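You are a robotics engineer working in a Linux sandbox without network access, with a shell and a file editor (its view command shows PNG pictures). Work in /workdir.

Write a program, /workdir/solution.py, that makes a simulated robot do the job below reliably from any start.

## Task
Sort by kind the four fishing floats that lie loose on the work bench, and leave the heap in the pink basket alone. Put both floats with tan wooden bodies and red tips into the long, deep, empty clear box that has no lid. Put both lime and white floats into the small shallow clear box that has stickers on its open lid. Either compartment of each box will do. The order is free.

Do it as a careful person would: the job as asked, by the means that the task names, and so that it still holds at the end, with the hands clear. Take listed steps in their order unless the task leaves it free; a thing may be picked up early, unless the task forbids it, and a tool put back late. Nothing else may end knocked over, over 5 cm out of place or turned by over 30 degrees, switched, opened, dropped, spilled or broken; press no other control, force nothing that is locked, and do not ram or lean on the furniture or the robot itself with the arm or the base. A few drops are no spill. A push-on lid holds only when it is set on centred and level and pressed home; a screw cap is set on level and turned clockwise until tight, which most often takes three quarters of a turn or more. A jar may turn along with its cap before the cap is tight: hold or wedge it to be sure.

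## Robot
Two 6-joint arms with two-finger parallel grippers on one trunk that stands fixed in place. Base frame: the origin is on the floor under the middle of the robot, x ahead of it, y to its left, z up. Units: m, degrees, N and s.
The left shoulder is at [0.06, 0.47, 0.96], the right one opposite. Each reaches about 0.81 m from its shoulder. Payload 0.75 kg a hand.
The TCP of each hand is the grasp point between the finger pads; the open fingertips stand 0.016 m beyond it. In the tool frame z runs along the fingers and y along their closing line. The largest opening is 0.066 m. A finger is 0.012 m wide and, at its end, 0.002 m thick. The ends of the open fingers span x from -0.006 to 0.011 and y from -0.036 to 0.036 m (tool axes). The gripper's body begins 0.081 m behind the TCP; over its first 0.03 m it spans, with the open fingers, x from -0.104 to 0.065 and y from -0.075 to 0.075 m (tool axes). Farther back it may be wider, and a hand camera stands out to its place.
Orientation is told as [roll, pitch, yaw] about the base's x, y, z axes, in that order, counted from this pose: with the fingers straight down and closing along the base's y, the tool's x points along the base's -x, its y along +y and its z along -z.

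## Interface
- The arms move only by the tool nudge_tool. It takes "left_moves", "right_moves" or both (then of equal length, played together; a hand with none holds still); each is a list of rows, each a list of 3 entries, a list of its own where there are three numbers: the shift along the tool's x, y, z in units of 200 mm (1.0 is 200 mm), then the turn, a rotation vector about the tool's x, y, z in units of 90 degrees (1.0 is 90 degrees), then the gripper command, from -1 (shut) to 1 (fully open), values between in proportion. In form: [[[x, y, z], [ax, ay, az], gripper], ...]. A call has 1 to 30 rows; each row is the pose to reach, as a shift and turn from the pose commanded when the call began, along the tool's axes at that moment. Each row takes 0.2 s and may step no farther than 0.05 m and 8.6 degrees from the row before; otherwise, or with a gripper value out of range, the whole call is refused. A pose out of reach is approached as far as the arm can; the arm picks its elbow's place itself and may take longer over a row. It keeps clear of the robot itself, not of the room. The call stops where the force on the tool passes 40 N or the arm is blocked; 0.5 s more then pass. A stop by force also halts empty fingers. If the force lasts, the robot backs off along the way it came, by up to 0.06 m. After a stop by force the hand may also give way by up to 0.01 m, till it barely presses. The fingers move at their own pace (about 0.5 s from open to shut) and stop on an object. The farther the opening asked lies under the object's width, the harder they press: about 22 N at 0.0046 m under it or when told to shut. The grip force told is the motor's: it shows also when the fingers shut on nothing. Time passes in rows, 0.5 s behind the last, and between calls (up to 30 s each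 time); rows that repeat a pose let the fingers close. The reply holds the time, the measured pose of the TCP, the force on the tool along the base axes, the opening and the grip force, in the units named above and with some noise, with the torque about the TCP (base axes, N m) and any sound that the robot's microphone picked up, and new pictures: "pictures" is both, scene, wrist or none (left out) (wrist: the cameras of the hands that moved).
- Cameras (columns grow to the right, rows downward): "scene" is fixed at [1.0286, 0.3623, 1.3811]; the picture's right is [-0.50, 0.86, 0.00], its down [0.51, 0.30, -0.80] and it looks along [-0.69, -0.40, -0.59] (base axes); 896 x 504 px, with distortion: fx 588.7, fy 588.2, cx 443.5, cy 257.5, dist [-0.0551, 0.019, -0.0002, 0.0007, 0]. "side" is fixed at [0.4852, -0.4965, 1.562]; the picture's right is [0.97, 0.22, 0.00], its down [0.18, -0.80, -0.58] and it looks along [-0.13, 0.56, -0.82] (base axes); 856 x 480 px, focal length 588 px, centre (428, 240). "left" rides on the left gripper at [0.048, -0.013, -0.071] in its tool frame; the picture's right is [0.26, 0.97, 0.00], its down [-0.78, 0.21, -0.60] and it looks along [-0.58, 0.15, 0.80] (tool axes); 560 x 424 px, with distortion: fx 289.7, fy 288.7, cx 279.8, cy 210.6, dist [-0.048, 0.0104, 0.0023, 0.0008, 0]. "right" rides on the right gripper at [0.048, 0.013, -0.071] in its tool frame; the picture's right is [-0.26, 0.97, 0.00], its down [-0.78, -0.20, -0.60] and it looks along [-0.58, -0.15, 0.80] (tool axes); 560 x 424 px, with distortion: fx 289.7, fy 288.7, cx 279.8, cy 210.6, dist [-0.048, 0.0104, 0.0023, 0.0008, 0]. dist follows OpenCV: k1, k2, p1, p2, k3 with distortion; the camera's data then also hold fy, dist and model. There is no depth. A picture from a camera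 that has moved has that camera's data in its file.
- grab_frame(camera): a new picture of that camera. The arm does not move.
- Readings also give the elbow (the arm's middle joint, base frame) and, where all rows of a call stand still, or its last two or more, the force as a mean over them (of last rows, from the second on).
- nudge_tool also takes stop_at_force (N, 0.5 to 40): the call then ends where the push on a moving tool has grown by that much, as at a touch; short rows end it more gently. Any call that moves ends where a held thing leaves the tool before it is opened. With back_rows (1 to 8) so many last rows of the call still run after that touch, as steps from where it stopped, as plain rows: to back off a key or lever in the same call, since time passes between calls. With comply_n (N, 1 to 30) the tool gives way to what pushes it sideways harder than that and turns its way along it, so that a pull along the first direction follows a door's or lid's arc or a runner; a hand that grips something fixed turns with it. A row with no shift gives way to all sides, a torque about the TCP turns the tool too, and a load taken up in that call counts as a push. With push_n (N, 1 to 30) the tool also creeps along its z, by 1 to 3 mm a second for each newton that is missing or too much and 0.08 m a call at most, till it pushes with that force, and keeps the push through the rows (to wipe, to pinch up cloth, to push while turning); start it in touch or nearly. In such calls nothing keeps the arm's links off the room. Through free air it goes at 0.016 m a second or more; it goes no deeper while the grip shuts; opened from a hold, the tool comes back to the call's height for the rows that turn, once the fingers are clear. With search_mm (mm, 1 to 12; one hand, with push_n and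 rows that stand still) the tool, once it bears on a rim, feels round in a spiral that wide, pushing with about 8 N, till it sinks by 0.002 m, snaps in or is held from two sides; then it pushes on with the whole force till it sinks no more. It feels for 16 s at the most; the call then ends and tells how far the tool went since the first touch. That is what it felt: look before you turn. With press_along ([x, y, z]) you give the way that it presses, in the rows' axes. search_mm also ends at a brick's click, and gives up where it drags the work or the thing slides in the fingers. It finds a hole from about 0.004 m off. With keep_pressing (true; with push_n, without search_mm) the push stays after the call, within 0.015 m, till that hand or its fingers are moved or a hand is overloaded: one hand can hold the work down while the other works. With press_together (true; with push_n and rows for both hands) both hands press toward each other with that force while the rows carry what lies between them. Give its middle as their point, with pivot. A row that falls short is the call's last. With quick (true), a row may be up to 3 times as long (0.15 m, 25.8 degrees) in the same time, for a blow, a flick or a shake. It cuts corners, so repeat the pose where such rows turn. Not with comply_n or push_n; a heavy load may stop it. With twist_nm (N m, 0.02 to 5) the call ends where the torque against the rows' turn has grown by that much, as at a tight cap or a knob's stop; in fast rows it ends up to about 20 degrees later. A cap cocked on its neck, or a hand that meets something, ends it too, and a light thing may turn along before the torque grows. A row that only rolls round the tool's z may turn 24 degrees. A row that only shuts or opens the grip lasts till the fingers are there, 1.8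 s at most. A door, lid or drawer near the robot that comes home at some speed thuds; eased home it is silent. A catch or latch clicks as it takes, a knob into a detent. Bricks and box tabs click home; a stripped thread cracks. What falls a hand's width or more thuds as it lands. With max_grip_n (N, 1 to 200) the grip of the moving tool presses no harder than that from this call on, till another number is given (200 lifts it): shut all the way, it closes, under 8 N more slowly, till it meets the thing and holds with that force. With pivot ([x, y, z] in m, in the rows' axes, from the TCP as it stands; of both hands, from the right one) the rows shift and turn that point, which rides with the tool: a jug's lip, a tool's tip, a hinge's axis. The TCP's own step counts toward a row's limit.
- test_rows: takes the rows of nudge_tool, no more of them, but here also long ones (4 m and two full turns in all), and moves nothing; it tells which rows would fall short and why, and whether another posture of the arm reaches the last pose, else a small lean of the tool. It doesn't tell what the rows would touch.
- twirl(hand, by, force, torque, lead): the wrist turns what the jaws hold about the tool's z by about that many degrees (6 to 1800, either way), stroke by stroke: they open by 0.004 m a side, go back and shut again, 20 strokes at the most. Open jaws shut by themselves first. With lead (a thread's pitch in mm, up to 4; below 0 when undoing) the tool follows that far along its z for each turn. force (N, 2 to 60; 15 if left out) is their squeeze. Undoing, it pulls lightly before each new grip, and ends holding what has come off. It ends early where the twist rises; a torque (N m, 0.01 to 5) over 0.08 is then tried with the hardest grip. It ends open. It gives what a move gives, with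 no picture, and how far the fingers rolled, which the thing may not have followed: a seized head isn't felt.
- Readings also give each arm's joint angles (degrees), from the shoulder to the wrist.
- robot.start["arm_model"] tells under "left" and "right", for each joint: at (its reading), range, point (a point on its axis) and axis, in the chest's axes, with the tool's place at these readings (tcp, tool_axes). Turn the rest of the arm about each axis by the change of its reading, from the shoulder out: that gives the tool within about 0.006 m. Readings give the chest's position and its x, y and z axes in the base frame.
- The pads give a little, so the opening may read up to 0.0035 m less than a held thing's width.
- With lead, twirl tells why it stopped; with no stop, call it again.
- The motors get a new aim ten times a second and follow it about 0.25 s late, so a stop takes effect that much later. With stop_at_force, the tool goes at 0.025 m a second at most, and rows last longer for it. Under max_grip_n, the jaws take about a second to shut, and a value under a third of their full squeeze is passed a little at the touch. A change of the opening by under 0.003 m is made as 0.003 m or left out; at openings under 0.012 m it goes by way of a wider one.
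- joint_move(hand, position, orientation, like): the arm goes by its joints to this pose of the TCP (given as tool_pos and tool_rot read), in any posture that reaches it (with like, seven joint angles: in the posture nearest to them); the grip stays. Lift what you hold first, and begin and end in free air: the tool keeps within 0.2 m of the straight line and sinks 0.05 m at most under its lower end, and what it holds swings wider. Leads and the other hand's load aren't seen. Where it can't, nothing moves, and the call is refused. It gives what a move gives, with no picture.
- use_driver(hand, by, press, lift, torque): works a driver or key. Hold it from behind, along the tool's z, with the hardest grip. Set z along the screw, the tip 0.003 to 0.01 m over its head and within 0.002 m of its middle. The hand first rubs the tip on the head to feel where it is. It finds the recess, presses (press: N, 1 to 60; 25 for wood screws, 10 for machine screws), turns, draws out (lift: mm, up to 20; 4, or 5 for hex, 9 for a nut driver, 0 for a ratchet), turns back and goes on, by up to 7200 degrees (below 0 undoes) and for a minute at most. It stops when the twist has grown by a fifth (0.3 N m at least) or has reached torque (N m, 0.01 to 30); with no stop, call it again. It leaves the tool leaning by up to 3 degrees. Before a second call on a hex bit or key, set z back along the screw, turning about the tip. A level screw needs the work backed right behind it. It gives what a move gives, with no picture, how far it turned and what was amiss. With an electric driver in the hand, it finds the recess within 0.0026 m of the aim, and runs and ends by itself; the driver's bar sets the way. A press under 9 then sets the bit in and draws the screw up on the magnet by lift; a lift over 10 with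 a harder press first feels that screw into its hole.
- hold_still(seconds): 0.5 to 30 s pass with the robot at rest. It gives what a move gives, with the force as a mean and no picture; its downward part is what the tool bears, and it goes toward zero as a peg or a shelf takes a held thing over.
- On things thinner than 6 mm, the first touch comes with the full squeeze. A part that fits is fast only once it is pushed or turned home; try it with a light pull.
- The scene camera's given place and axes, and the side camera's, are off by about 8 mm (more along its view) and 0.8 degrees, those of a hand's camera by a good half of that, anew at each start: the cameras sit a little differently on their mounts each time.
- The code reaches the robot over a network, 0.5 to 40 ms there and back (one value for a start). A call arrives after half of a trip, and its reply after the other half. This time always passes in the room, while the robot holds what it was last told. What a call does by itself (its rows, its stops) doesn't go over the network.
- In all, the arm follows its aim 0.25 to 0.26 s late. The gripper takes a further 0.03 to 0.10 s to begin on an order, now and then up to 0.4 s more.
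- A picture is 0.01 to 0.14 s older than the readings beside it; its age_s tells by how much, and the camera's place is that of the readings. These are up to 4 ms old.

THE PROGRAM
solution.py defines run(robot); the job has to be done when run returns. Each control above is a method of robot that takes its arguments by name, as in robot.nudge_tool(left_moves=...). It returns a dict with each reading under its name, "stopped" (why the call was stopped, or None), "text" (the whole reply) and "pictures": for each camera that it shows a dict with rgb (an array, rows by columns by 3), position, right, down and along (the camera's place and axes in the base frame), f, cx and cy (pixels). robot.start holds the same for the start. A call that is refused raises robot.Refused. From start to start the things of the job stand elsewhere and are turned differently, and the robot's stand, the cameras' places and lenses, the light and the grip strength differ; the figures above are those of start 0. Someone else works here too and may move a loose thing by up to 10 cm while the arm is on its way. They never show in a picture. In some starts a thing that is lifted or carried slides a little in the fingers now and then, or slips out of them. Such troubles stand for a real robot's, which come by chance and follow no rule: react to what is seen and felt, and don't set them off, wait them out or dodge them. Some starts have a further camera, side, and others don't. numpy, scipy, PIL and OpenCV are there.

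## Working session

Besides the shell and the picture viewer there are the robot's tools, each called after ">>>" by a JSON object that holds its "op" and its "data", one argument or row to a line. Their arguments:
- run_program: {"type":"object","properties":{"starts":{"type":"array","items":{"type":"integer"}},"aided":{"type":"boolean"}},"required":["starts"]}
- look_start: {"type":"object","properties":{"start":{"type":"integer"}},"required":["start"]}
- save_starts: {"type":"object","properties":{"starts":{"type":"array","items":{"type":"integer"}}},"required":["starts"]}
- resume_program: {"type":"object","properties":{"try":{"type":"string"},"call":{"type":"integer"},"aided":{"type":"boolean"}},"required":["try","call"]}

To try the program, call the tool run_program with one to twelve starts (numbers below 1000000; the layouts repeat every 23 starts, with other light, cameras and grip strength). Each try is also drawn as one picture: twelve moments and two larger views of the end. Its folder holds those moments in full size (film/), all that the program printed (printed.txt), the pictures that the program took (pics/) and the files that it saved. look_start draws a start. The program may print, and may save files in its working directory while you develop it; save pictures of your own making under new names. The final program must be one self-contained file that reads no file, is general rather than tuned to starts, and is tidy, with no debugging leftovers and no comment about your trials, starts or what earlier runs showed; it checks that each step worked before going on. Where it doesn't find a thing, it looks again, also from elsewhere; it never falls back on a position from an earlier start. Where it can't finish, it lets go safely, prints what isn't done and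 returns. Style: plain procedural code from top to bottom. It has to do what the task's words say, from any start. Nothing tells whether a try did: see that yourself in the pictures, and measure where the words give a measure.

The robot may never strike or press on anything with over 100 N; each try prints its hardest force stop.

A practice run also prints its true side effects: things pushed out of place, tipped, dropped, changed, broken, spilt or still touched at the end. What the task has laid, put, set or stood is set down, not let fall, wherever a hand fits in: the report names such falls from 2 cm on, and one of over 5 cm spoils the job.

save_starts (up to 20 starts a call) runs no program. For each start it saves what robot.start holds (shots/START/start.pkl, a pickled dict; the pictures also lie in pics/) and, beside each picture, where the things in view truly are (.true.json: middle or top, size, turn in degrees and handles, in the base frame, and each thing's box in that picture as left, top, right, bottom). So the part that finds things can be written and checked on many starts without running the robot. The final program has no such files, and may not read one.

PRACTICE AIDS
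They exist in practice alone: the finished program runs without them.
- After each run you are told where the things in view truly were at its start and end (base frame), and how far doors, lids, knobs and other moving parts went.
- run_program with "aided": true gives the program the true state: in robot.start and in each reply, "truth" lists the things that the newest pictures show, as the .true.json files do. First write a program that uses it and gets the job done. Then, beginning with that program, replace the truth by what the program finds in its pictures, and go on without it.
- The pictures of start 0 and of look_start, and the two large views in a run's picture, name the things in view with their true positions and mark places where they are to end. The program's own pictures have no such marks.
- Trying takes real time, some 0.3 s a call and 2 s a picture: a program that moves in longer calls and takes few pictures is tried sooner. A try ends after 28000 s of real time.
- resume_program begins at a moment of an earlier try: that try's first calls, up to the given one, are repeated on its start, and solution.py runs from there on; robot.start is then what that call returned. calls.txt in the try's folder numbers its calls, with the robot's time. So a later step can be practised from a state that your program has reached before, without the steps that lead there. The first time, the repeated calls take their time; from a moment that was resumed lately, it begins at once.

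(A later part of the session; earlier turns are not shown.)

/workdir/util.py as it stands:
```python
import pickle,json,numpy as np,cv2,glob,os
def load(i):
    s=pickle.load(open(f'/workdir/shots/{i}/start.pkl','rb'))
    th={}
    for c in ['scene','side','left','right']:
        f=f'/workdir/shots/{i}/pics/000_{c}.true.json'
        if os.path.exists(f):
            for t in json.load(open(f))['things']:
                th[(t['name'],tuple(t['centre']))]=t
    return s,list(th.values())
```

```bash
cd /workdir; mkdir -p v; python3 -c "
from util import *
for cam in ['scene','side']:
  for k in range(0,24,6):
    ims=[]
    for i in range(k,k+6):
        s,th=load(i)
        im=s['pictures'][cam]['rgb'][:,:,::-1].copy()
        im=cv2.resize(im,(896,504))
        cv2.putText(im,str(i),(10,30),0,1,(0,255,255),2)
        ims.append(im)
    cv2.imwrite(f'v/m_{cam}_{k}.jpg',np.vstack([np.hstack(ims[j:j+2]) for j in (0,2,4)]),[1,90])
for i in range(40):
    s,th=load(i); p=s['pictures']['side']; print(i,p['position'],p['along'],p['f'],p['rgb'].shape,p.get('dist'), s['pictures']['left']['f'],s['pictures']['left']['rgb'].shape,s['pictures']['left']['dist'])
"
```

```text
0 [ 0.4852 -0.4965  1.562 ] [-0.1286  0.5641 -0.8156] 588.5 (480, 856, 3) None 289.7 (424, 560, 3) [-0.048   0.0104  0.0023  0.0008  0.    ]
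1 [1.3314 0.1455 1.6725] [-0.7579 -0.1332 -0.6386] 659.4 (480, 856, 3) None 289.7 (424, 560, 3) [-0.048   0.0104  0.0023  0.0008  0.    ]
2 [0.3424 0.6502 1.433 ] [ 0.0443 -0.7452 -0.6654] 659.4 (480, 856, 3) None 289.7 (424, 560, 3) [-0.048   0.0104  0.0023  0.0008  0.    ]
3 [-0.101   0.5577  1.7844] [ 0.4905 -0.3233 -0.8092] 601.7 (480, 856, 3) None 289.7 (424, 560, 3) [-0.048   0.0104  0.0023  0.0008  0.    ]
4 [1.0103 0.3684 1.3469] [-0.7098 -0.3936 -0.5842] 615.8 (480, 856, 3) None 289.7 (424, 560, 3) [-0.048   0.0104  0.0023  0.0008  0.    ]
5 [0.587  0.6193 1.4542] [-0.2245 -0.7237 -0.6526] 595.7 (480, 856, 3) None 289.7 (424, 560, 3) [-0.048   0.0104  0.0023  0.0008  0.    ]
6 [1.0552 0.8442 1.5354] [-0.5234 -0.6373 -0.5656] 659.4 (480, 856, 3) None 289.7 (424, 560, 3) [-0.048   0.0104  0.0023  0.0008  0.    ]
7 [ 0.6008 -0.4043  1.591 ] [-0.1147  0.5514 -0.8264] 548.4 (480, 856, 3) None 289.7 (424, 560, 3) [-0.048   0.0104  0.0023  0.0008  0.    ]
8 [-0.176   0.6041  1.7363] [ 0.5333 -0.5123 -0.6732] 659.4 (480, 856, 3) None 289.7 (424, 560, 3) [-0.048   0.0104  0.0023  0.0008  0.    ]
9 [ 0.6694 -0.4504  1.5559] [-0.3319  0.5322 -0.7789] 659.4 (480, 856, 3) None 289.7 (424, 560, 3) [-0.048   0.0104  0.0023  0.0008  0.    ]
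10 [1.1773 0.675  2.203 ] [-0.4527 -0.3856 -0.804 ] 659.4 (480, 856, 3) None 289.7 (424, 560, 3) [-0.048   0.0104  0.0023  0.0008  0.    ]
11 [1.0298 0.8157 1.59  ] [-0.4777 -0.6259 -0.6165] 659.4 (480, 856, 3) None 289.7 (424, 560, 3) [-0.048   0.0104  0.0023  0.0008  0.    ]
12 [1.3629 0.4292 2.1821] [-0.5668 -0.2699 -0.7784] 659.4 (480, 856, 3) None 289.7 (424, 560, 3) [-0.048   0.0104  0.0023  0.0008  0.    ]
13 [ 0.4432 -0.7157  1.9458] [-0.0834  0.5474 -0.8327] 659.4 (480, 856, 3) None 289.7 (424, 560, 3) [-0.048   0.0104  0.0023  0.0008  0.    ]
14 [ 0.8805 -0.4113  1.5259] [-0.4559  0.4851 -0.7462] 626.3 (480, 856, 3) None 289.7 (424, 560, 3) [-0.048   0.0104  0.0023  0.0008  0.    ]
15 [ 1.0233 -0.4174  1.7876] [-0.5741  0.3283 -0.7501] 659.4 (480, 856, 3) None 289.7 (424, 560, 3) [-0.048   0.0104  0.0023  0.0008  0.    ]
16 [-0.3633  0.7713  1.9594] [ 0.5525 -0.3952 -0.7338] 659.4 (480, 856, 3) None 289.7 (424, 560, 3) [-0.048   0.0104  0.0023  0.0008  0.    ]
17 [0.8632 1.1295 1.774 ] [-0.4056 -0.6571 -0.6354] 659.4 (480, 856, 3) None 289.7 (424, 560, 3) [-0.048   0.0104  0.0023  0.0008  0.    ]
18 [ 0.6265 -0.6038  1.3993] [-0.2635  0.714  -0.6487] 543.4 (480, 856, 3) None 289.7 (424, 560, 3) [-0.048   0.0104  0.0023  0.0008  0.    ]
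19 [1.2078 1.0432 1.6295] [-0.6531 -0.5332 -0.5377] 659.4 (480, 856, 3) None 289.7 (424, 560, 3) [-0.048   0.0104  0.0023  0.0008  0.    ]
20 [0.3035 0.6857 1.346 ] [ 0.1467 -0.8217 -0.5508] 645.3 (480, 856, 3) None 289.7 (424, 560, 3) [-0.048   0.0104  0.0023  0.0008  0.    ]
21 [1.0813 0.0736 1.4993] [-0.7003 -0.0207 -0.7136] 575.2 (480, 856, 3) None 289.7 (424, 560, 3) [-0.048   0.0104  0.0023  0.0008  0.    ]
22 [0.2307 0.9153 1.6366] [ 0.1453 -0.7583 -0.6355] 659.4 (480, 856, 3) None 289.7 (424, 560, 3) [-0.048   0.0104  0.0023  0.0008  0.    ]
23 [ 0.9086 -0.3735  1.5214] [-0.5505  0.5239 -0.65  ] 525.3 (480, 856, 3) None 289.7 (424, 560, 3) [-0.048   0.0104  0.0023  0.0008  0.    ]
24 [0.4294 0.634  1.501 ] [-0.0129 -0.6957 -0.7182] 659.4 (480, 856, 3) None 289.7 (424, 560, 3) [-0.048   0.0104  0.0023  0.0008  0.    ]
25 [0.9615 0.7868 1.6189] [-0.4547 -0.6133 -0.6458] 659.4 (480, 856, 3) None 289.7 (424, 560, 3) [-0.048   0.0104  0.0023  0.0008  0.    ]
26 [0.7722 0.7385 1.6655] [-0.3311 -0.6151 -0.7155] 659.4 (480, 856, 3) None 289.7 (424, 560, 3) [-0.048   0.0104  0.0023  0.0008  0.    ]
27 [ 0.322  -0.3956  1.5776] [ 0.1168  0.5458 -0.8297] 618.2 (480, 856, 3) None 289.7 (424, 560, 3) [-0.048   0.0104  0.0023  0.0008  0.    ]
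28 [0.1929 0.6281 1.404 ] [ 0.3666 -0.7332 -0.5728] 659.4 (480, 856, 3) None 289.7 (424, 560, 3) [-0.048   0.0104  0.0023  0.0008  0.    ]
29 [0.168  1.0247 1.5344] [ 0.2376 -0.8106 -0.5352] 659.4 (480, 856, 3) None 289.7 (424, 560, 3) [-0.048   0.0104  0.0023  0.0008  0.    ]
30 [0.5697 0.7539 1.405 ] [-0.1123 -0.7484 -0.6536] 583.7 (480, 856, 3) None 289.7 (424, 560, 3) [-0.048   0.0104  0.0023  0.0008  0.    ]
31 [0.7931 0.468  1.5444] [-0.4308 -0.4429 -0.7863] 507.2 (480, 856, 3) None 289.7 (424, 560, 3) [-0.048   0.0104  0.0023  0.0008  0.    ]
32 [0.3469 0.7266 1.8824] [ 0.0169 -0.5401 -0.8415] 659.4 (480, 856, 3) None 289.7 (424, 560, 3) [-0.048   0.0104  0.0023  0.0008  0.    ]
33 [1.6618 0.584  1.8218] [-0.7392 -0.3559 -0.5717] 659.4 (480, 856, 3) None 289.7 (424, 560, 3) [-0.048   0.0104  0.0023  0.0008  0.    ]
34 [-0.0985  0.5511  1.7808] [ 0.516  -0.2809 -0.8092] 605.8 (480, 856, 3) None 289.7 (424, 560, 3) [-0.048   0.0104  0.0023  0.0008  0.    ]
35 [ 0.7286 -0.587   1.4725] [-0.3852  0.6877 -0.6153] 488.1 (480, 856, 3) None 289.7 (424, 560, 3) [-0.048   0.0104  0.0023  0.0008  0.    ]
36 [0.9028 0.9115 1.5662] [-0.4107 -0.7057 -0.5774] 659.4 (480, 856, 3) None 289.7 (424, 560, 3) [-0.048   0.0104  0.0023  0.0008  0.    ]
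37 [0.6649 0.9071 1.6786] [-0.1985 -0.6969 -0.6892] 659.4 (480, 856, 3) None 289.7 (424, 560, 3) [-0.048   0.0104  0.0023  0.0008  0.    ]
38 [0.5748 0.4671 1.6074] [-0.3257 -0.4881 -0.8097] 567.7 (480, 856, 3) None 289.7 (424, 560, 3) [-0.048   0.0104  0.0023  0.0008  0.    ]
39 [1.4769 0.5139 2.0354] [-0.6376 -0.3102 -0.7051] 659.4 (480, 856, 3) None 289.7 (424, 560, 3) [-0.048   0.0104  0.0023  0.0008  0.    ]
```

View /workdir/v/m_scene_0.jpg

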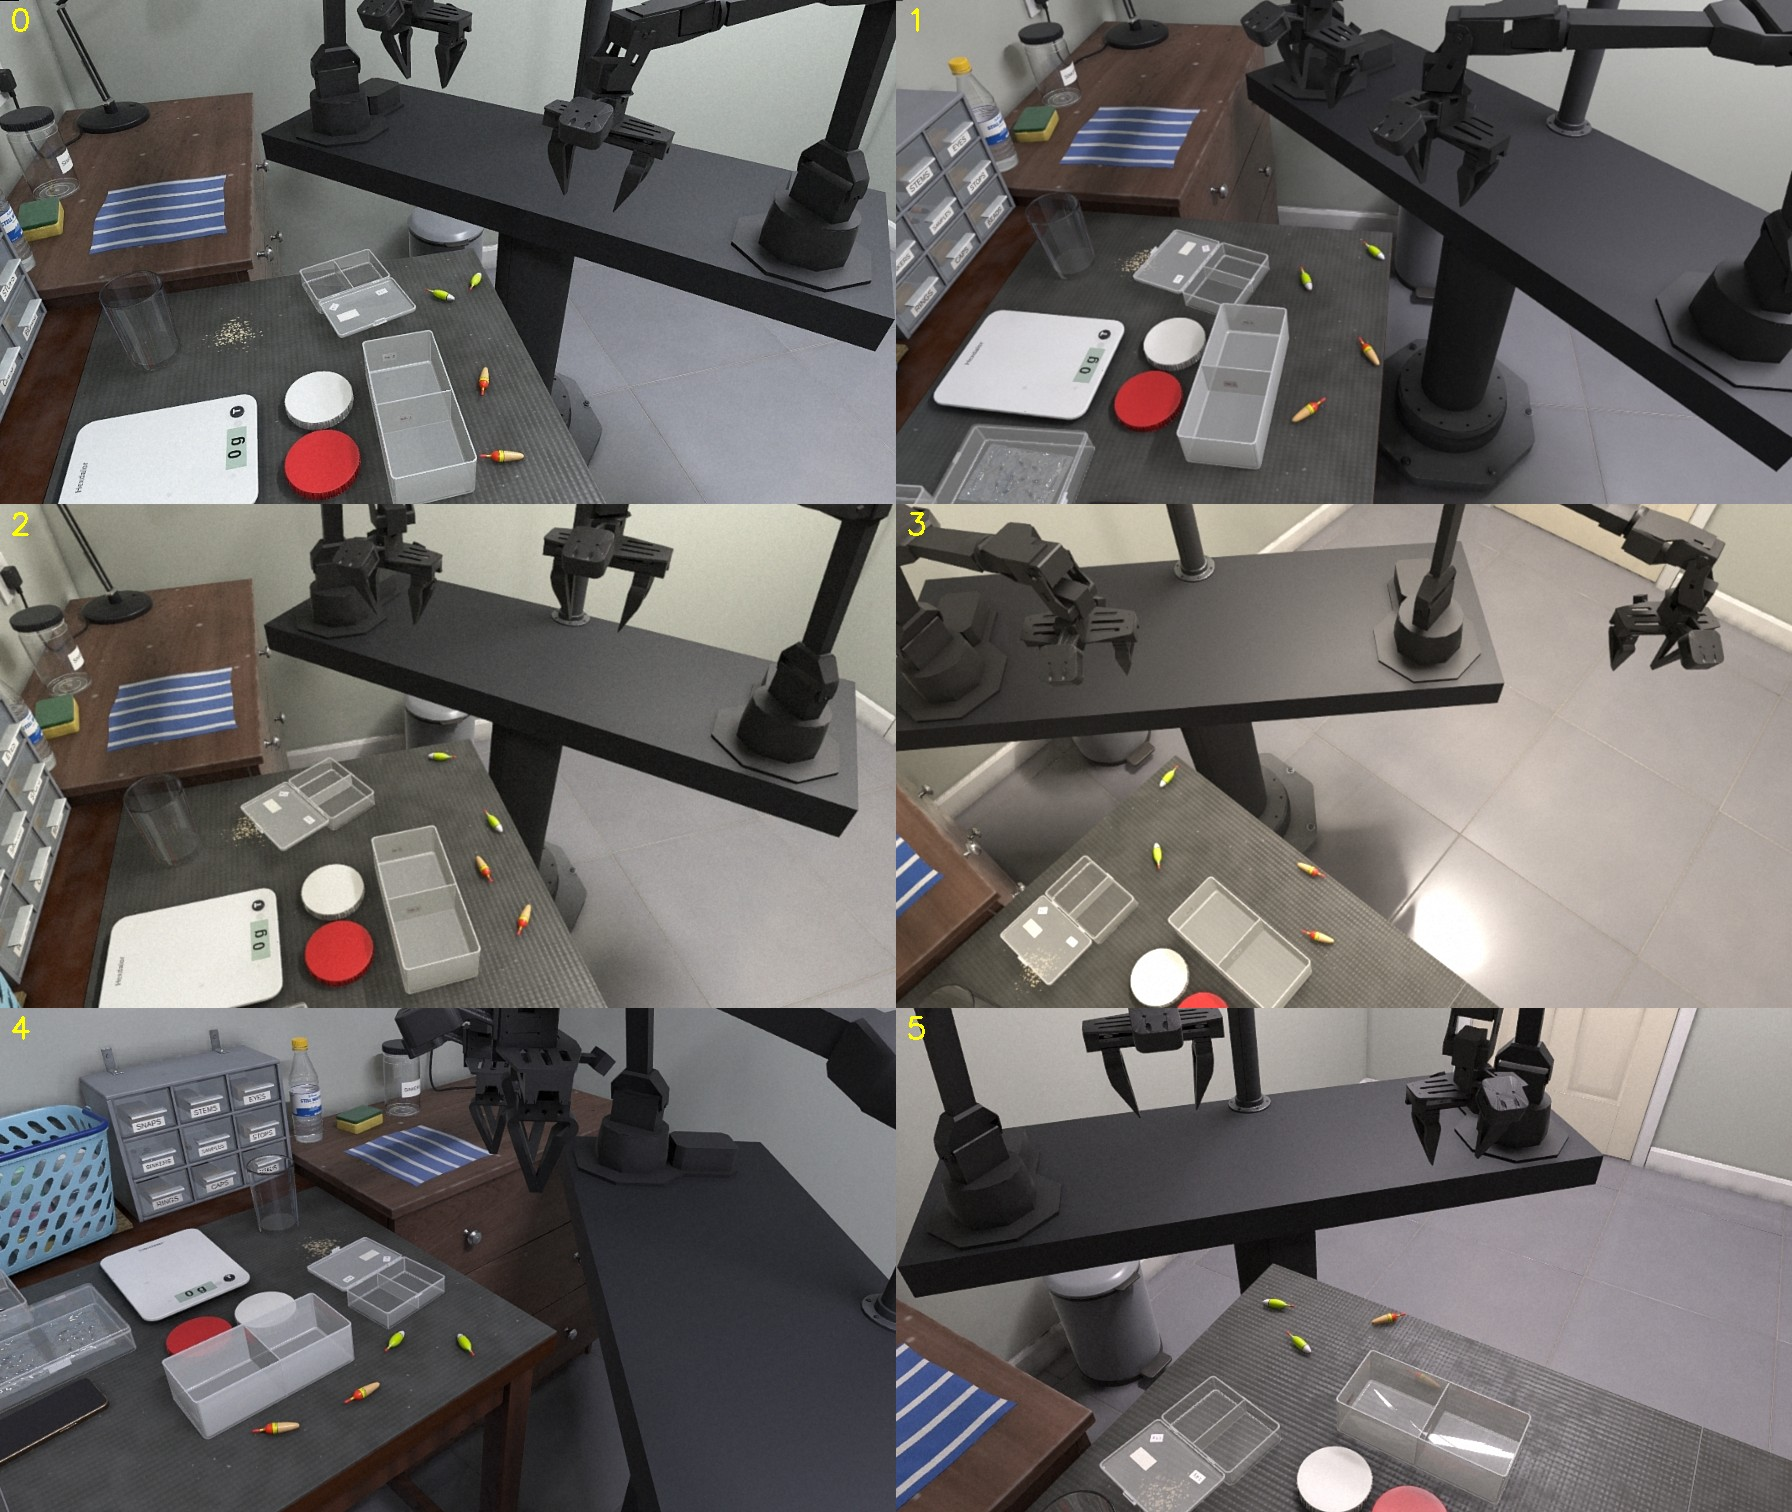

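View /workdir/v/m_scene_12.jpg

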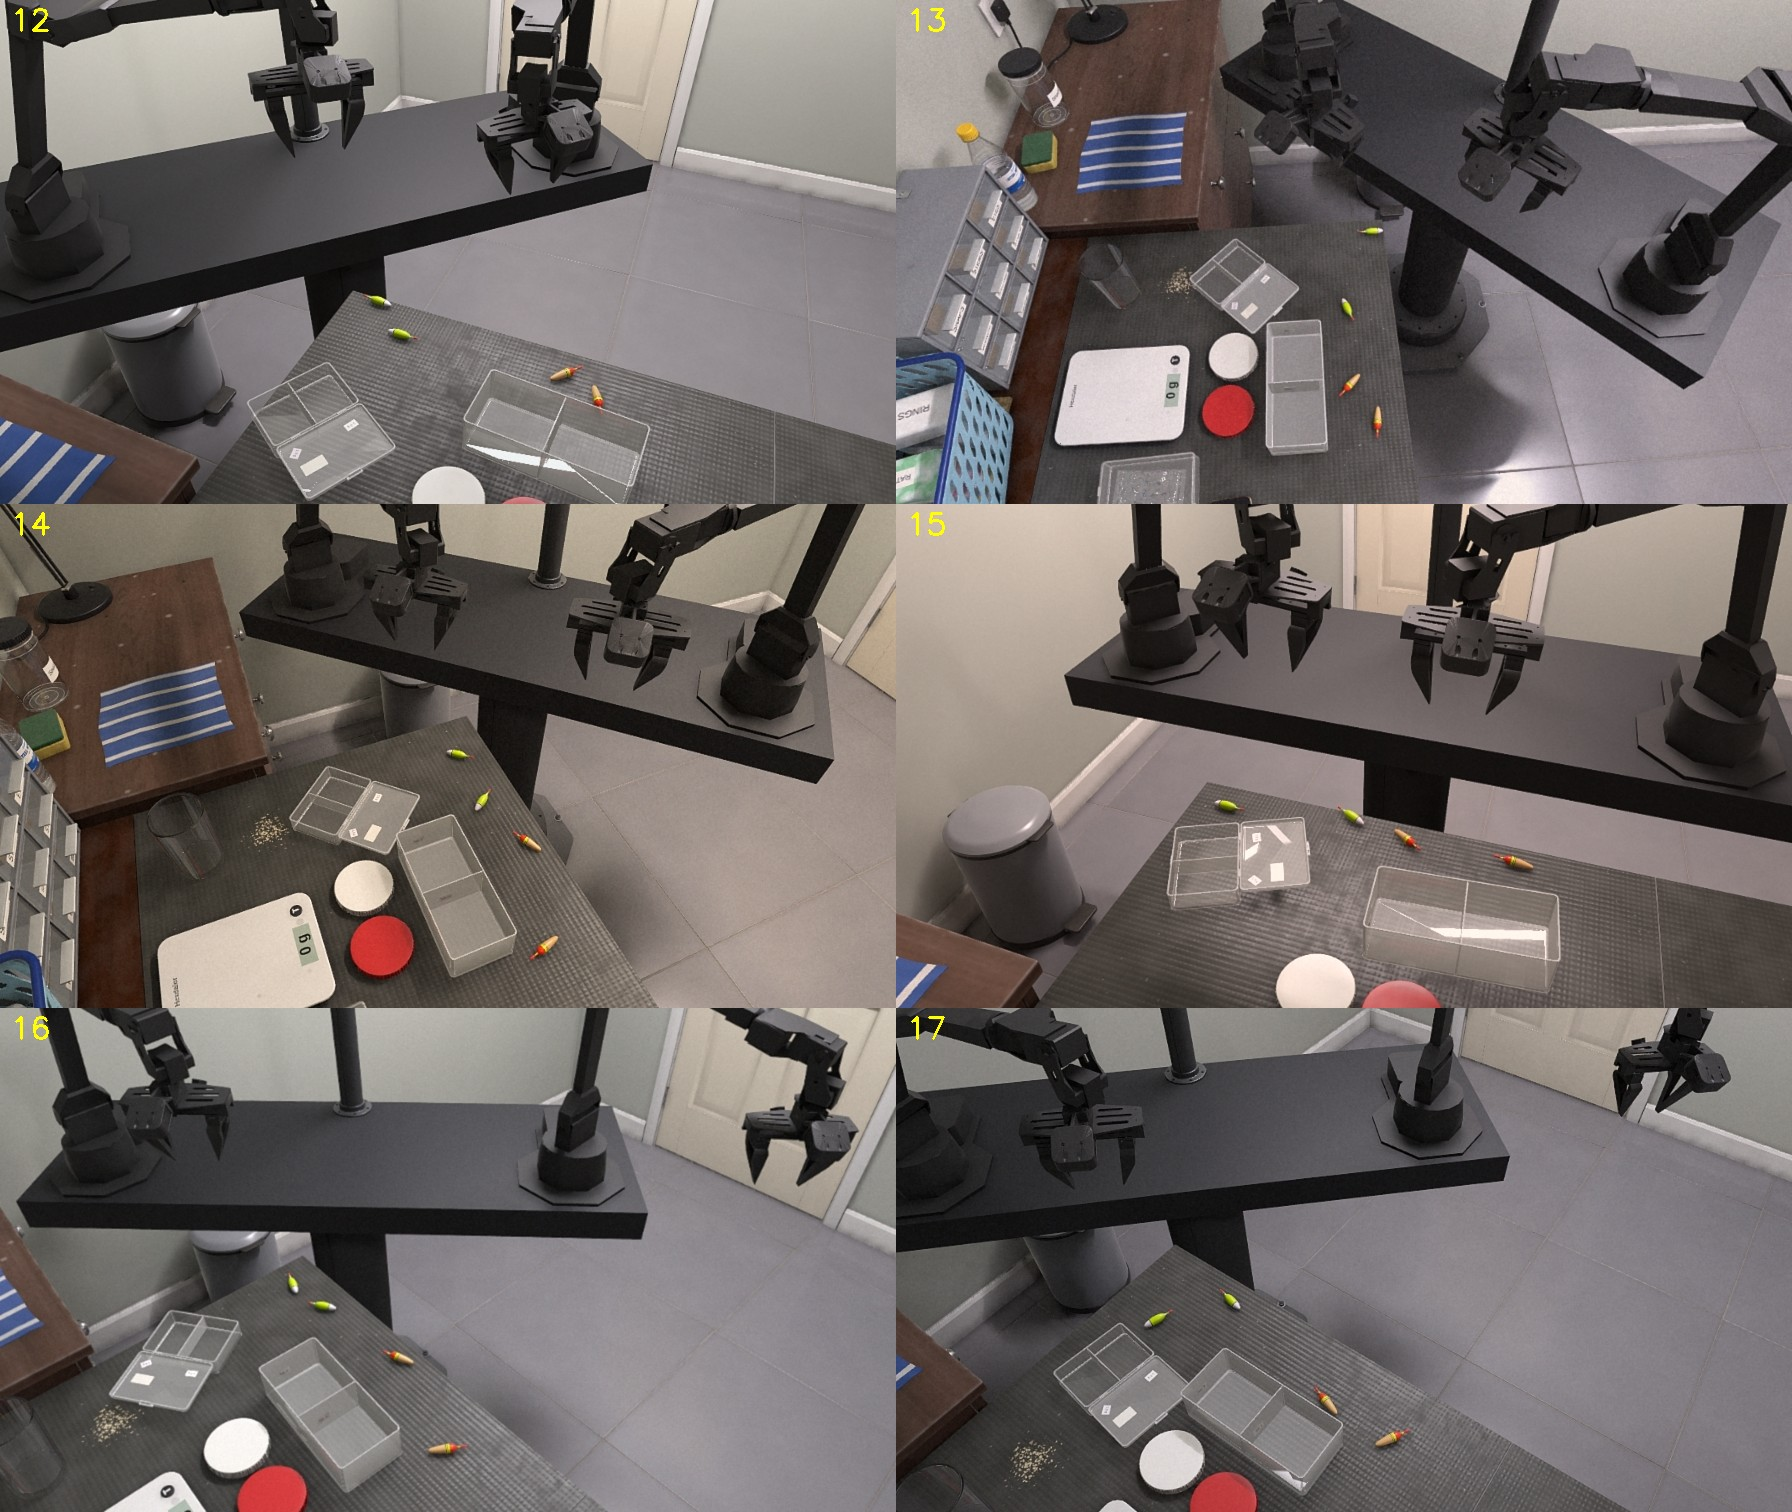

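```bash
cd /workdir; python3 -c "
from util import *
import collections
S=collections.defaultdict(set)
for i in range(40):
    s,th=load(i)
    for t in th:
        S[t['name']].add((tuple(t.get('size',())),tuple(t.get('foot_top_z',())),t.get('tilt')))
for k,v in S.items(): print(k,v)
ims=[]
for i,cam in [(15,'scene'),(4,'scene'),(0,'scene'),(20,'side'),(2,'scene'),(5,'scene')]:
    s,th=load(i)
    tt=json.load(open(f'shots/{i}/pics/000_{cam}.true.json'))['things']
    b=np.array([t['box'] for t in tt if 'labelled' in t['name']])
    cx=(b[:,0].min()+b[:,2].max())//2; cy=(b[:,1].min()+b[:,3].max())//2
    im=cv2.getRectSubPix(s['pictures'][cam]['rgb'][:,:,::-1].copy(),(170,130),(float(cx),float(cy)))
    ims.append(cv2.resize(im,None,fx=3.5,fy=3.5,interpolation=cv2.INTER_CUBIC))
cv2.imwrite('v/a.jpg',np.vstack([np.hstack(ims[:3]),np.hstack(ims[3:])]),[1,92])
ims=[]
for i in [0,1,2,4,9,15]:
    s,th=load(i)
    ims.append(np.vstack([s['pictures'][c]['rgb'][:,:,::-1] for c in ['left','right']]))
cv2.imwrite('v/b.jpg',np.hstack(ims[1:4]),[1,92])
"
```

```text
wooden float {((0.054, 0.012, 0.012), (0.758, 0.774), 4)}
deep sorting box {((0.216, 0.096, 0.062), (0.76, 0.822), 0)}
large lime float {((0.051, 0.013, 0.013), (0.758, 0.775), 4)}
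labelled sorting box {((0.126, 0.09, 0.03), (0.76, 0.79), 0)}
labelled sorting box lid {((), (), None)}
white jar lid {((0.089, 0.088, 0.015), (0.76, 0.775), 0)}
red jar lid {((0.089, 0.088, 0.015), (0.76, 0.775), 0)}
mobile phone {((0.148, 0.07, 0.008), (0.76, 0.768), 0)}
scale tare button {((), (), None)}
test glass {((0.08, 0.078, 0.125), (0.76, 0.885), 0)}
```

View /workdir/v/a.jpg

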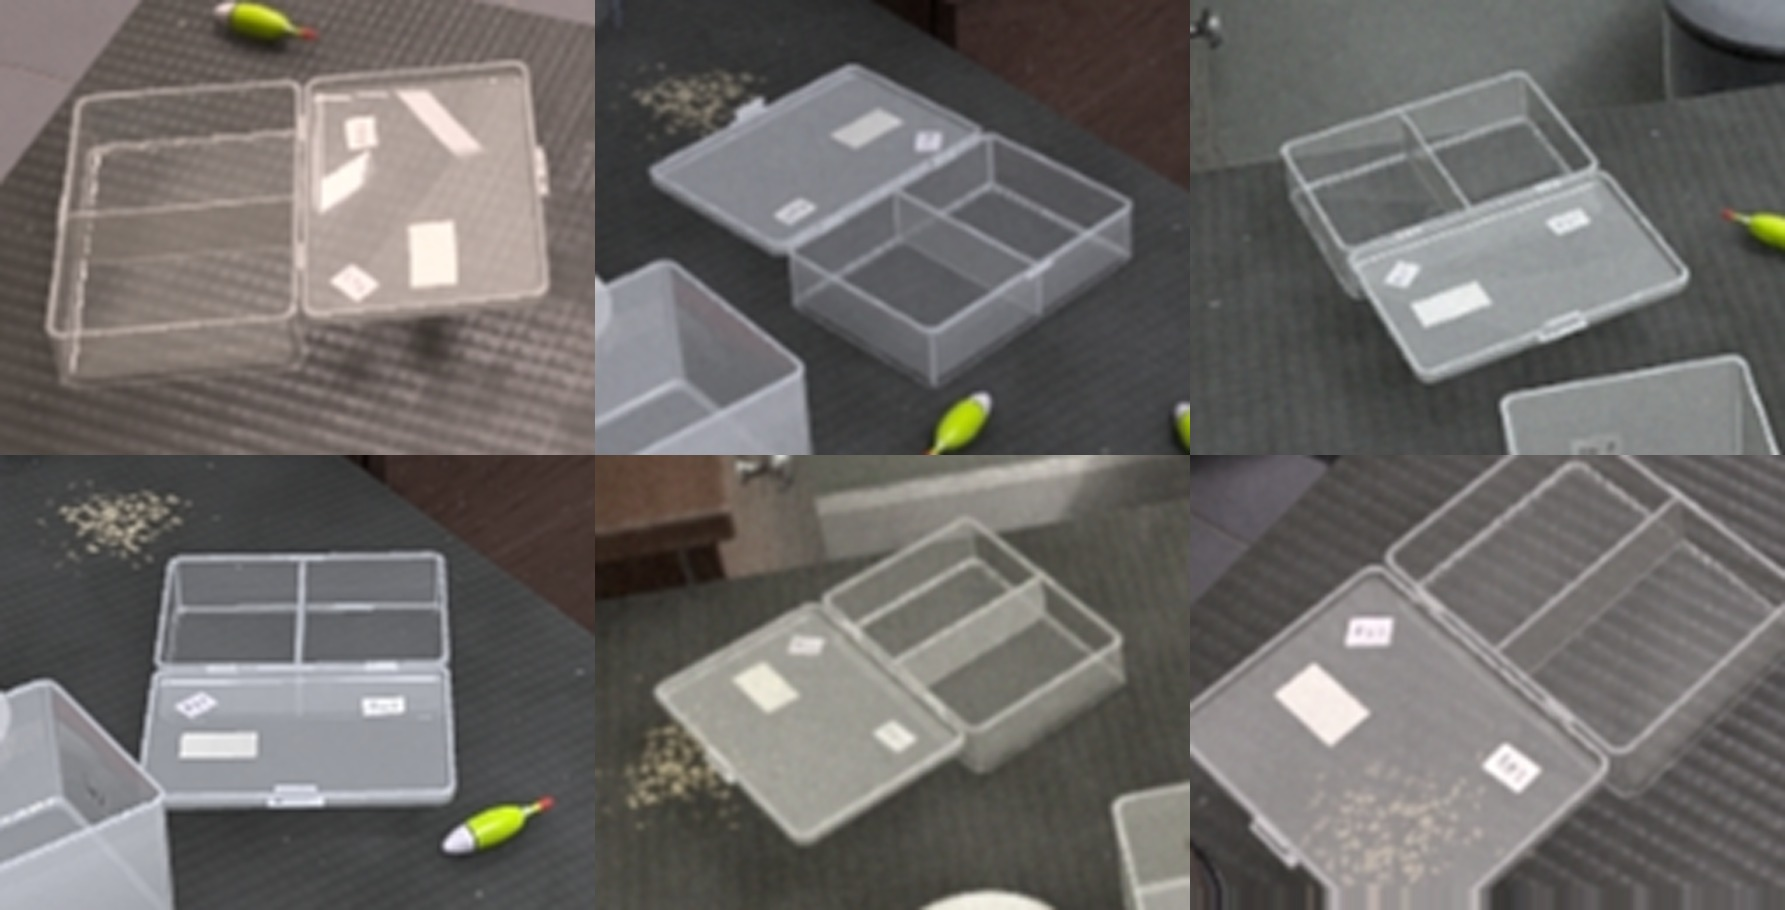

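View /workdir/v/b.jpg

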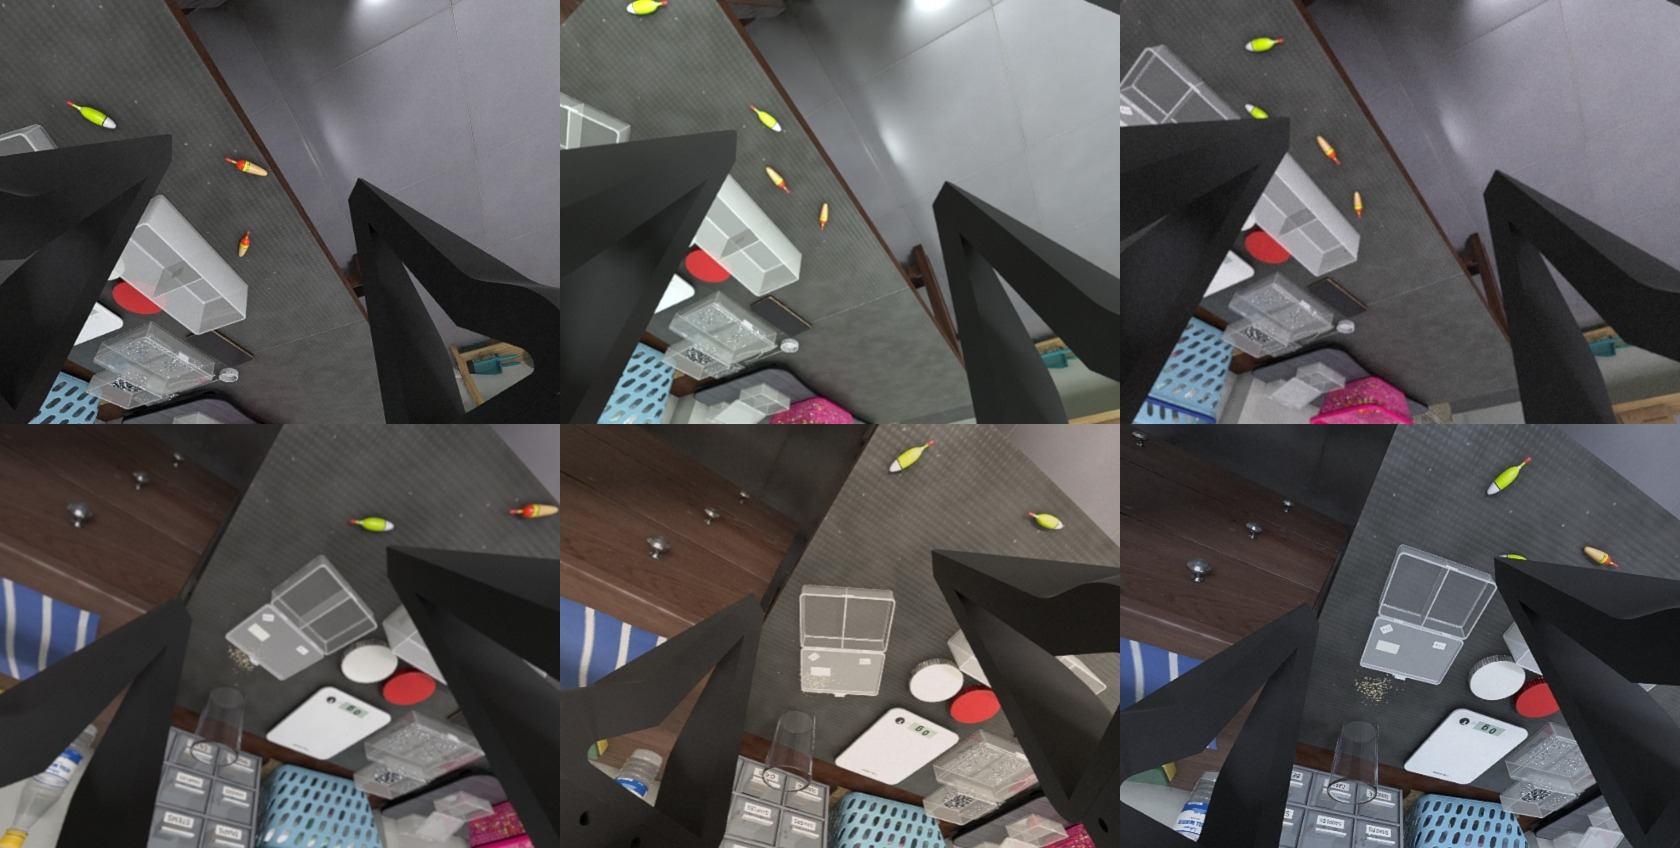

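```bash
cd /workdir; cat > base.py <<'E'
import numpy as np, pickle, time
from scipy.spatial.transform import Rotation as Rot
R0=np.diag([-1.,1.,-1.])
LOG=[]
ST={}
def keep(name,args,r):
    d={k:v for k,v in r.items() if k!='pictures'}
    d['pictures']=r.get('pictures') or {}
    LOG.append((name,args,d))
    if 'left_tool_pos' in r: ST['r']=r
    return r
def dump():
    pickle.dump(LOG,open('log.pkl','wb'))
def pose(h,r=None):
    r=r or ST['r']
    return np.array(r[h+'_tool_pos']),Rot.from_euler('xyz',r[h+'_tool_rot'],degrees=True).as_matrix()@R0
def orient(yaw,lean=0,toward=0):
    ax=np.array([np.sin(np.radians(toward)),-np.cos(np.radians(toward)),0])
    return Rot.from_rotvec(ax*np.radians(lean)).as_matrix()@Rot.from_euler('z',yaw,degrees=True).as_matrix()@R0
def move(robot,h,p,R,g,step=0.03,pics=None,hold=1,**kw):
    p0,Ra=pose(h)
    d=Ra.T@(np.array(p)-p0); w=Rot.from_matrix(Ra.T@R).as_rotvec()
    n=max(1,int(np.ceil(max(np.linalg.norm(d)/step,np.degrees(np.linalg.norm(w))/7))))
    n=min(n,30-hold)
    rows=[[list(d*k/n/0.2),list(np.degrees(w)*k/n/90),g] for k in range(1,n+1)]
    rows+=[rows[-1]]*hold
    a={h+'_moves':rows,**kw}
    if pics: a['pictures']=pics
    r=keep('nudge',dict(h=h,p=np.array(p),R=R,g=g),robot.nudge_tool(**a))
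    p1,R1=pose(h)
    print('%s t=%.1f err'%(h,r['t']),np.round((p1-p)*1000,1),np.round(np.degrees(Rot.from_matrix(R1@R.T).as_rotvec()),1),'F',r[h+'_contact_force'],'w',r[h+'_width'],r[h+'_grasp_force'],r['stopped'],'q',r[h+'_joint angles'])
    return r
E
cat base.py > solution.py; cat >> solution.py <<'E'
def run(robot):
    keep('start',None,robot.start)
    L='left'; Rr='right'
    for g in (0.3,-0.3,-1,1):
        r=keep('grip',g,robot.nudge_tool(left_moves=[[[0,0,0],[0,0,0],g]],right_moves=[[[0,0,0],[0,0,0],g]],pictures='wrist'))
        print(g,r['left_width'],r['right_width'],r['left_grasp_force'])
    print(r['text'])
    # gripper shape
    for yaw in (20,65,110):
        move(robot,L,[0.56,0.2,1.02],orient(yaw-90),1 if yaw!=65 else -0.3,pics='both')
    move(robot,L,[0.56,0.2,1.02],orient(-60),1,pics='both')
    for p,R in [([0.55,0.12,0.92],orient(-35,10,-35)),([0.58,0.06,0.88],orient(-35,25,-35)),([0.58,0.06,0.88],orient(45,25,-35)),([0.58,0.06,0.88],orient(45,35,-35)),([0.62,0.08,0.87],orient(-35,35,-35)),([0.62,0.08,0.87],orient(-125,35,-35)),([0.45,0.1,0.9],orient(-35)),([0.45,0.1,0.85],orient(0))]:
        move(robot,L,p,R,-0.3)
        move(robot,L,p,R,-0.3,pics='wrist')
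    move(robot,L,[0.4,0.35,1.0],orient(0),1)
    for p,R in [([0.42,-0.15,0.92],orient(40)),([0.44,-0.168,0.85],orient(60)),([0.44,-0.168,0.82],orient(60)),([0.44,-0.168,0.82],orient(-30)),([0.44,-0.168,0.82],orient(-110)),([0.44,-0.168,0.83],orient(140)),([0.40,-0.05,0.85],orient(60)),([0.5,-0.02,0.87],orient(45,25,45))]:
        move(robot,Rr,p,R,-0.3)
        move(robot,Rr,p,R,-0.3,pics='wrist')
    r=robot.test_rows(right_moves=[[[0,0,0.1],[0,0,0],0],[[0,0,0.5],[0,0,0],0],[[-0.5,0,0.5],[0,0,0],0]])
    print(r)
    r=keep('frame',None,robot.grab_frame(camera='side')); print({k:v for k,v in r.items() if k!='pictures'})
    dump()
E
```

```text
(no output)
```

>>> {"op": "run_program", "data": {
  "starts": [0],
  "aided": true
}}

```text
start 0: the program ran to its end; ended at 60 s after 43 calls; force stops 0; side effects: none; picture: runs/003_start0/film.png
truly, at the start (base frame, m): wooden float middle [0.609, 0.201, 0.766], turned -57.0 degrees; deep sorting box middle [0.622, 0.085, 0.791], turned -135.0 degrees; wooden float middle [0.513, 0.127, 0.766], turned 22.0 degrees; large lime float middle [0.383, -0.02, 0.767], turned -83.0 degrees; labelled sorting box middle [0.44, -0.168, 0.775], turned -30.0 degrees; large lime float middle [0.325, 0.014, 0.767], turned 9.0 degrees; labelled sorting box lid middle [0.486, -0.088, 0.785], turned to 179.4 degrees (shut 0.0, open 182.0); white jar lid middle [0.654, -0.046, 0.767], turned -135.0 degrees
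truly, at the end (base frame, m): wooden float middle [0.609, 0.201, 0.766], turned -57.0 degrees; deep sorting box middle [0.622, 0.085, 0.791], turned -135.0 degrees; wooden float middle [0.513, 0.127, 0.766], turned 22.0 degrees; large lime float middle [0.383, -0.02, 0.767], turned -83.0 degrees; labelled sorting box middle [0.44, -0.168, 0.775], turned -30.0 degrees; large lime float middle [0.325, 0.014, 0.767], turned 9.0 degrees; labelled sorting box lid middle [0.486, -0.088, 0.785], turned to 179.4 degrees (shut 0.0, open 182.0); white jar lid middle [0.654, -0.046, 0.767], turned -135.0 degrees; test glass middle [0.707, -0.311, 0.822], turned -135.0 degrees; scale tare button middle [0.731, -0.116, 0.779], slid to -0.0 (shut 0.0, open 0.002); red jar lid middle [0.728, 0.021, 0.767], turned -135.0 degrees; scale middle [0.831, -0.138, 0.769], turned -135.0 degrees; dish cloth middle [0.474, -0.575, 0.801], its own corners [[0.465, -0.41, 0.801], [0.312, -0.578, 0.802], [0.481, -0.733, 0.801], [0.633, -0.565, 0.801]], 100% lying open
truly, parts that move: labelled sorting box lid turns from 0 (shut) to 182 (open) degrees: 179.4 at the start, 179.4 to 179.4 on the way, 179.4 at the end; scale tare button slides from 0 (shut) to 2 (open) mm: -0 at the start, -0 to -0 on the way, -0 at the end; swivel box lid turns from 0 (shut) to 182 (open) degrees: -0 at the start, -0 to -0 on the way, -0 at the end
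[[0.481, -0.733, 0.801], [0.633, -0.565, 0.801], [0.465, -0.41, 0.801], [0.312, -0.578, 0.802]], 'top_z': 0.802, 'own_corners': [[0.465, -0.41, 0.801], [0.312, -0.578, 0.802], [0.481, -0.733, 0.801], [0.633, -0.565, 0.801]], 'lies_open': 1.0}], 'pictures': {}}
{'stopped': None, 'text': 'taken', 'taken': '', 'truth': [{'name': 'wooden float', 'centre': [0.609, 0.201, 0.766], 'size': [0.054, 0.012, 0.012], 'yaw': -57.0, 'tilt': 4, 'foot_top_z': [0.758, 0.774]}, {'name': 'deep sorting box', 'centre': [0.622, 0.085, 0.791], 'size': [0.216, 0.096, 0.062], 'yaw': -135.0, 'tilt': 0, 'foot_top_z': [0.76, 0.822]}, {'name': 'wooden float', 'centre': [0.513, 0.127, 0.766], 'size': [0.054, 0.012, 0.012], 'yaw': 22.0, 'tilt': 4, 'foot_top_z': [0.758, 0.774]}, {'name': 'large lime float', 'centre': [0.383, -0.02, 0.767], 'size': [0.051, 0.013, 0.013], 'yaw': -83.0, 'tilt': 4, 'foot_top_z': [0.758, 0.775]}, {'name': 'labelled sorting box', 'centre': [0.44, -0.168, 0.775], 'size': [0.126, 0.09, 0.03], 'yaw': -30.0, 'tilt': 0, 'foot_top_z': [0.76, 0.79]}, {'name': 'large lime float', 'centre': [0.325, 0.014, 0.767], 'size': [0.051, 0.013, 0.013], 'yaw': 9.0, 'tilt': 4, 'foot_top_z': [0.758, 0.775]}, {'name': 'labelled sorting box lid', 'centre': [0.486, -0.088, 0.785], 'handles': [[0.509, -0.048, 0.788]], 'moves': 'turns', 'axis': [-0.87, 0.5, 0.0], 'pivot': [0.463, -0.128, 0.79], 'now': 179.4, 'shut_open': [0.0, 182.0]}, {'name': 'white jar lid', 'centre': [0.654, -0.046, 0.767], 'size': [0.089, 0.088, 0.015], 'yaw': -135.0, 'tilt': 0, 'foot_top_z': [0.76, 0.775]}, {'name': 'test glass', 'centre': [0.707, -0.311, 0.822], 'size': [0.08, 0.078, 0.125], 'yaw': -135.0, 'tilt': 0, 'foot_top_z': [0.76, 0.885]}, {'name': 'scale tare button', 'centre': [0.731, -0.116, 0.779], 'handles': [[0.731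, -0.116, 0.781]], 'moves': 'slides', 'axis': [0.0, 0.0, -1.0], 'now': -0.0, 'shut_open': [0.0, 0.002]}, {'name': 'red jar lid', 'centre': [0.728, 0.021, 0.767], 'size': [0.089, 0.088, 0.015], 'yaw': -135.0, 'tilt': 0, 'foot_top_z': [0.76, 0.775]}, {'name': 'scale', 'centre': [0.831, -0.138, 0.769], 'size': [0.17, 0.22, 0.018], 'yaw': -135.0, 'tilt': 0, 'foot_top_z': [0.76, 0.778]}, {'name': 'dish cloth', 'centre': [0.474, -0.575, 0.801], 'corners': [[0.481, -0.733, 0.801], [0.633, -0.565, 0.801], [0.465, -0.41, 0.801], [0.312, -0.578, 0.802]], 'top_z': 0.802, 'own_corners': [[0.465, -0.41, 0.801], [0.312, -0.578, 0.802], [0.481, -0.733, 0.801], [0.633, -0.565, 0.801]], 'lies_open': 1.0}]}
```

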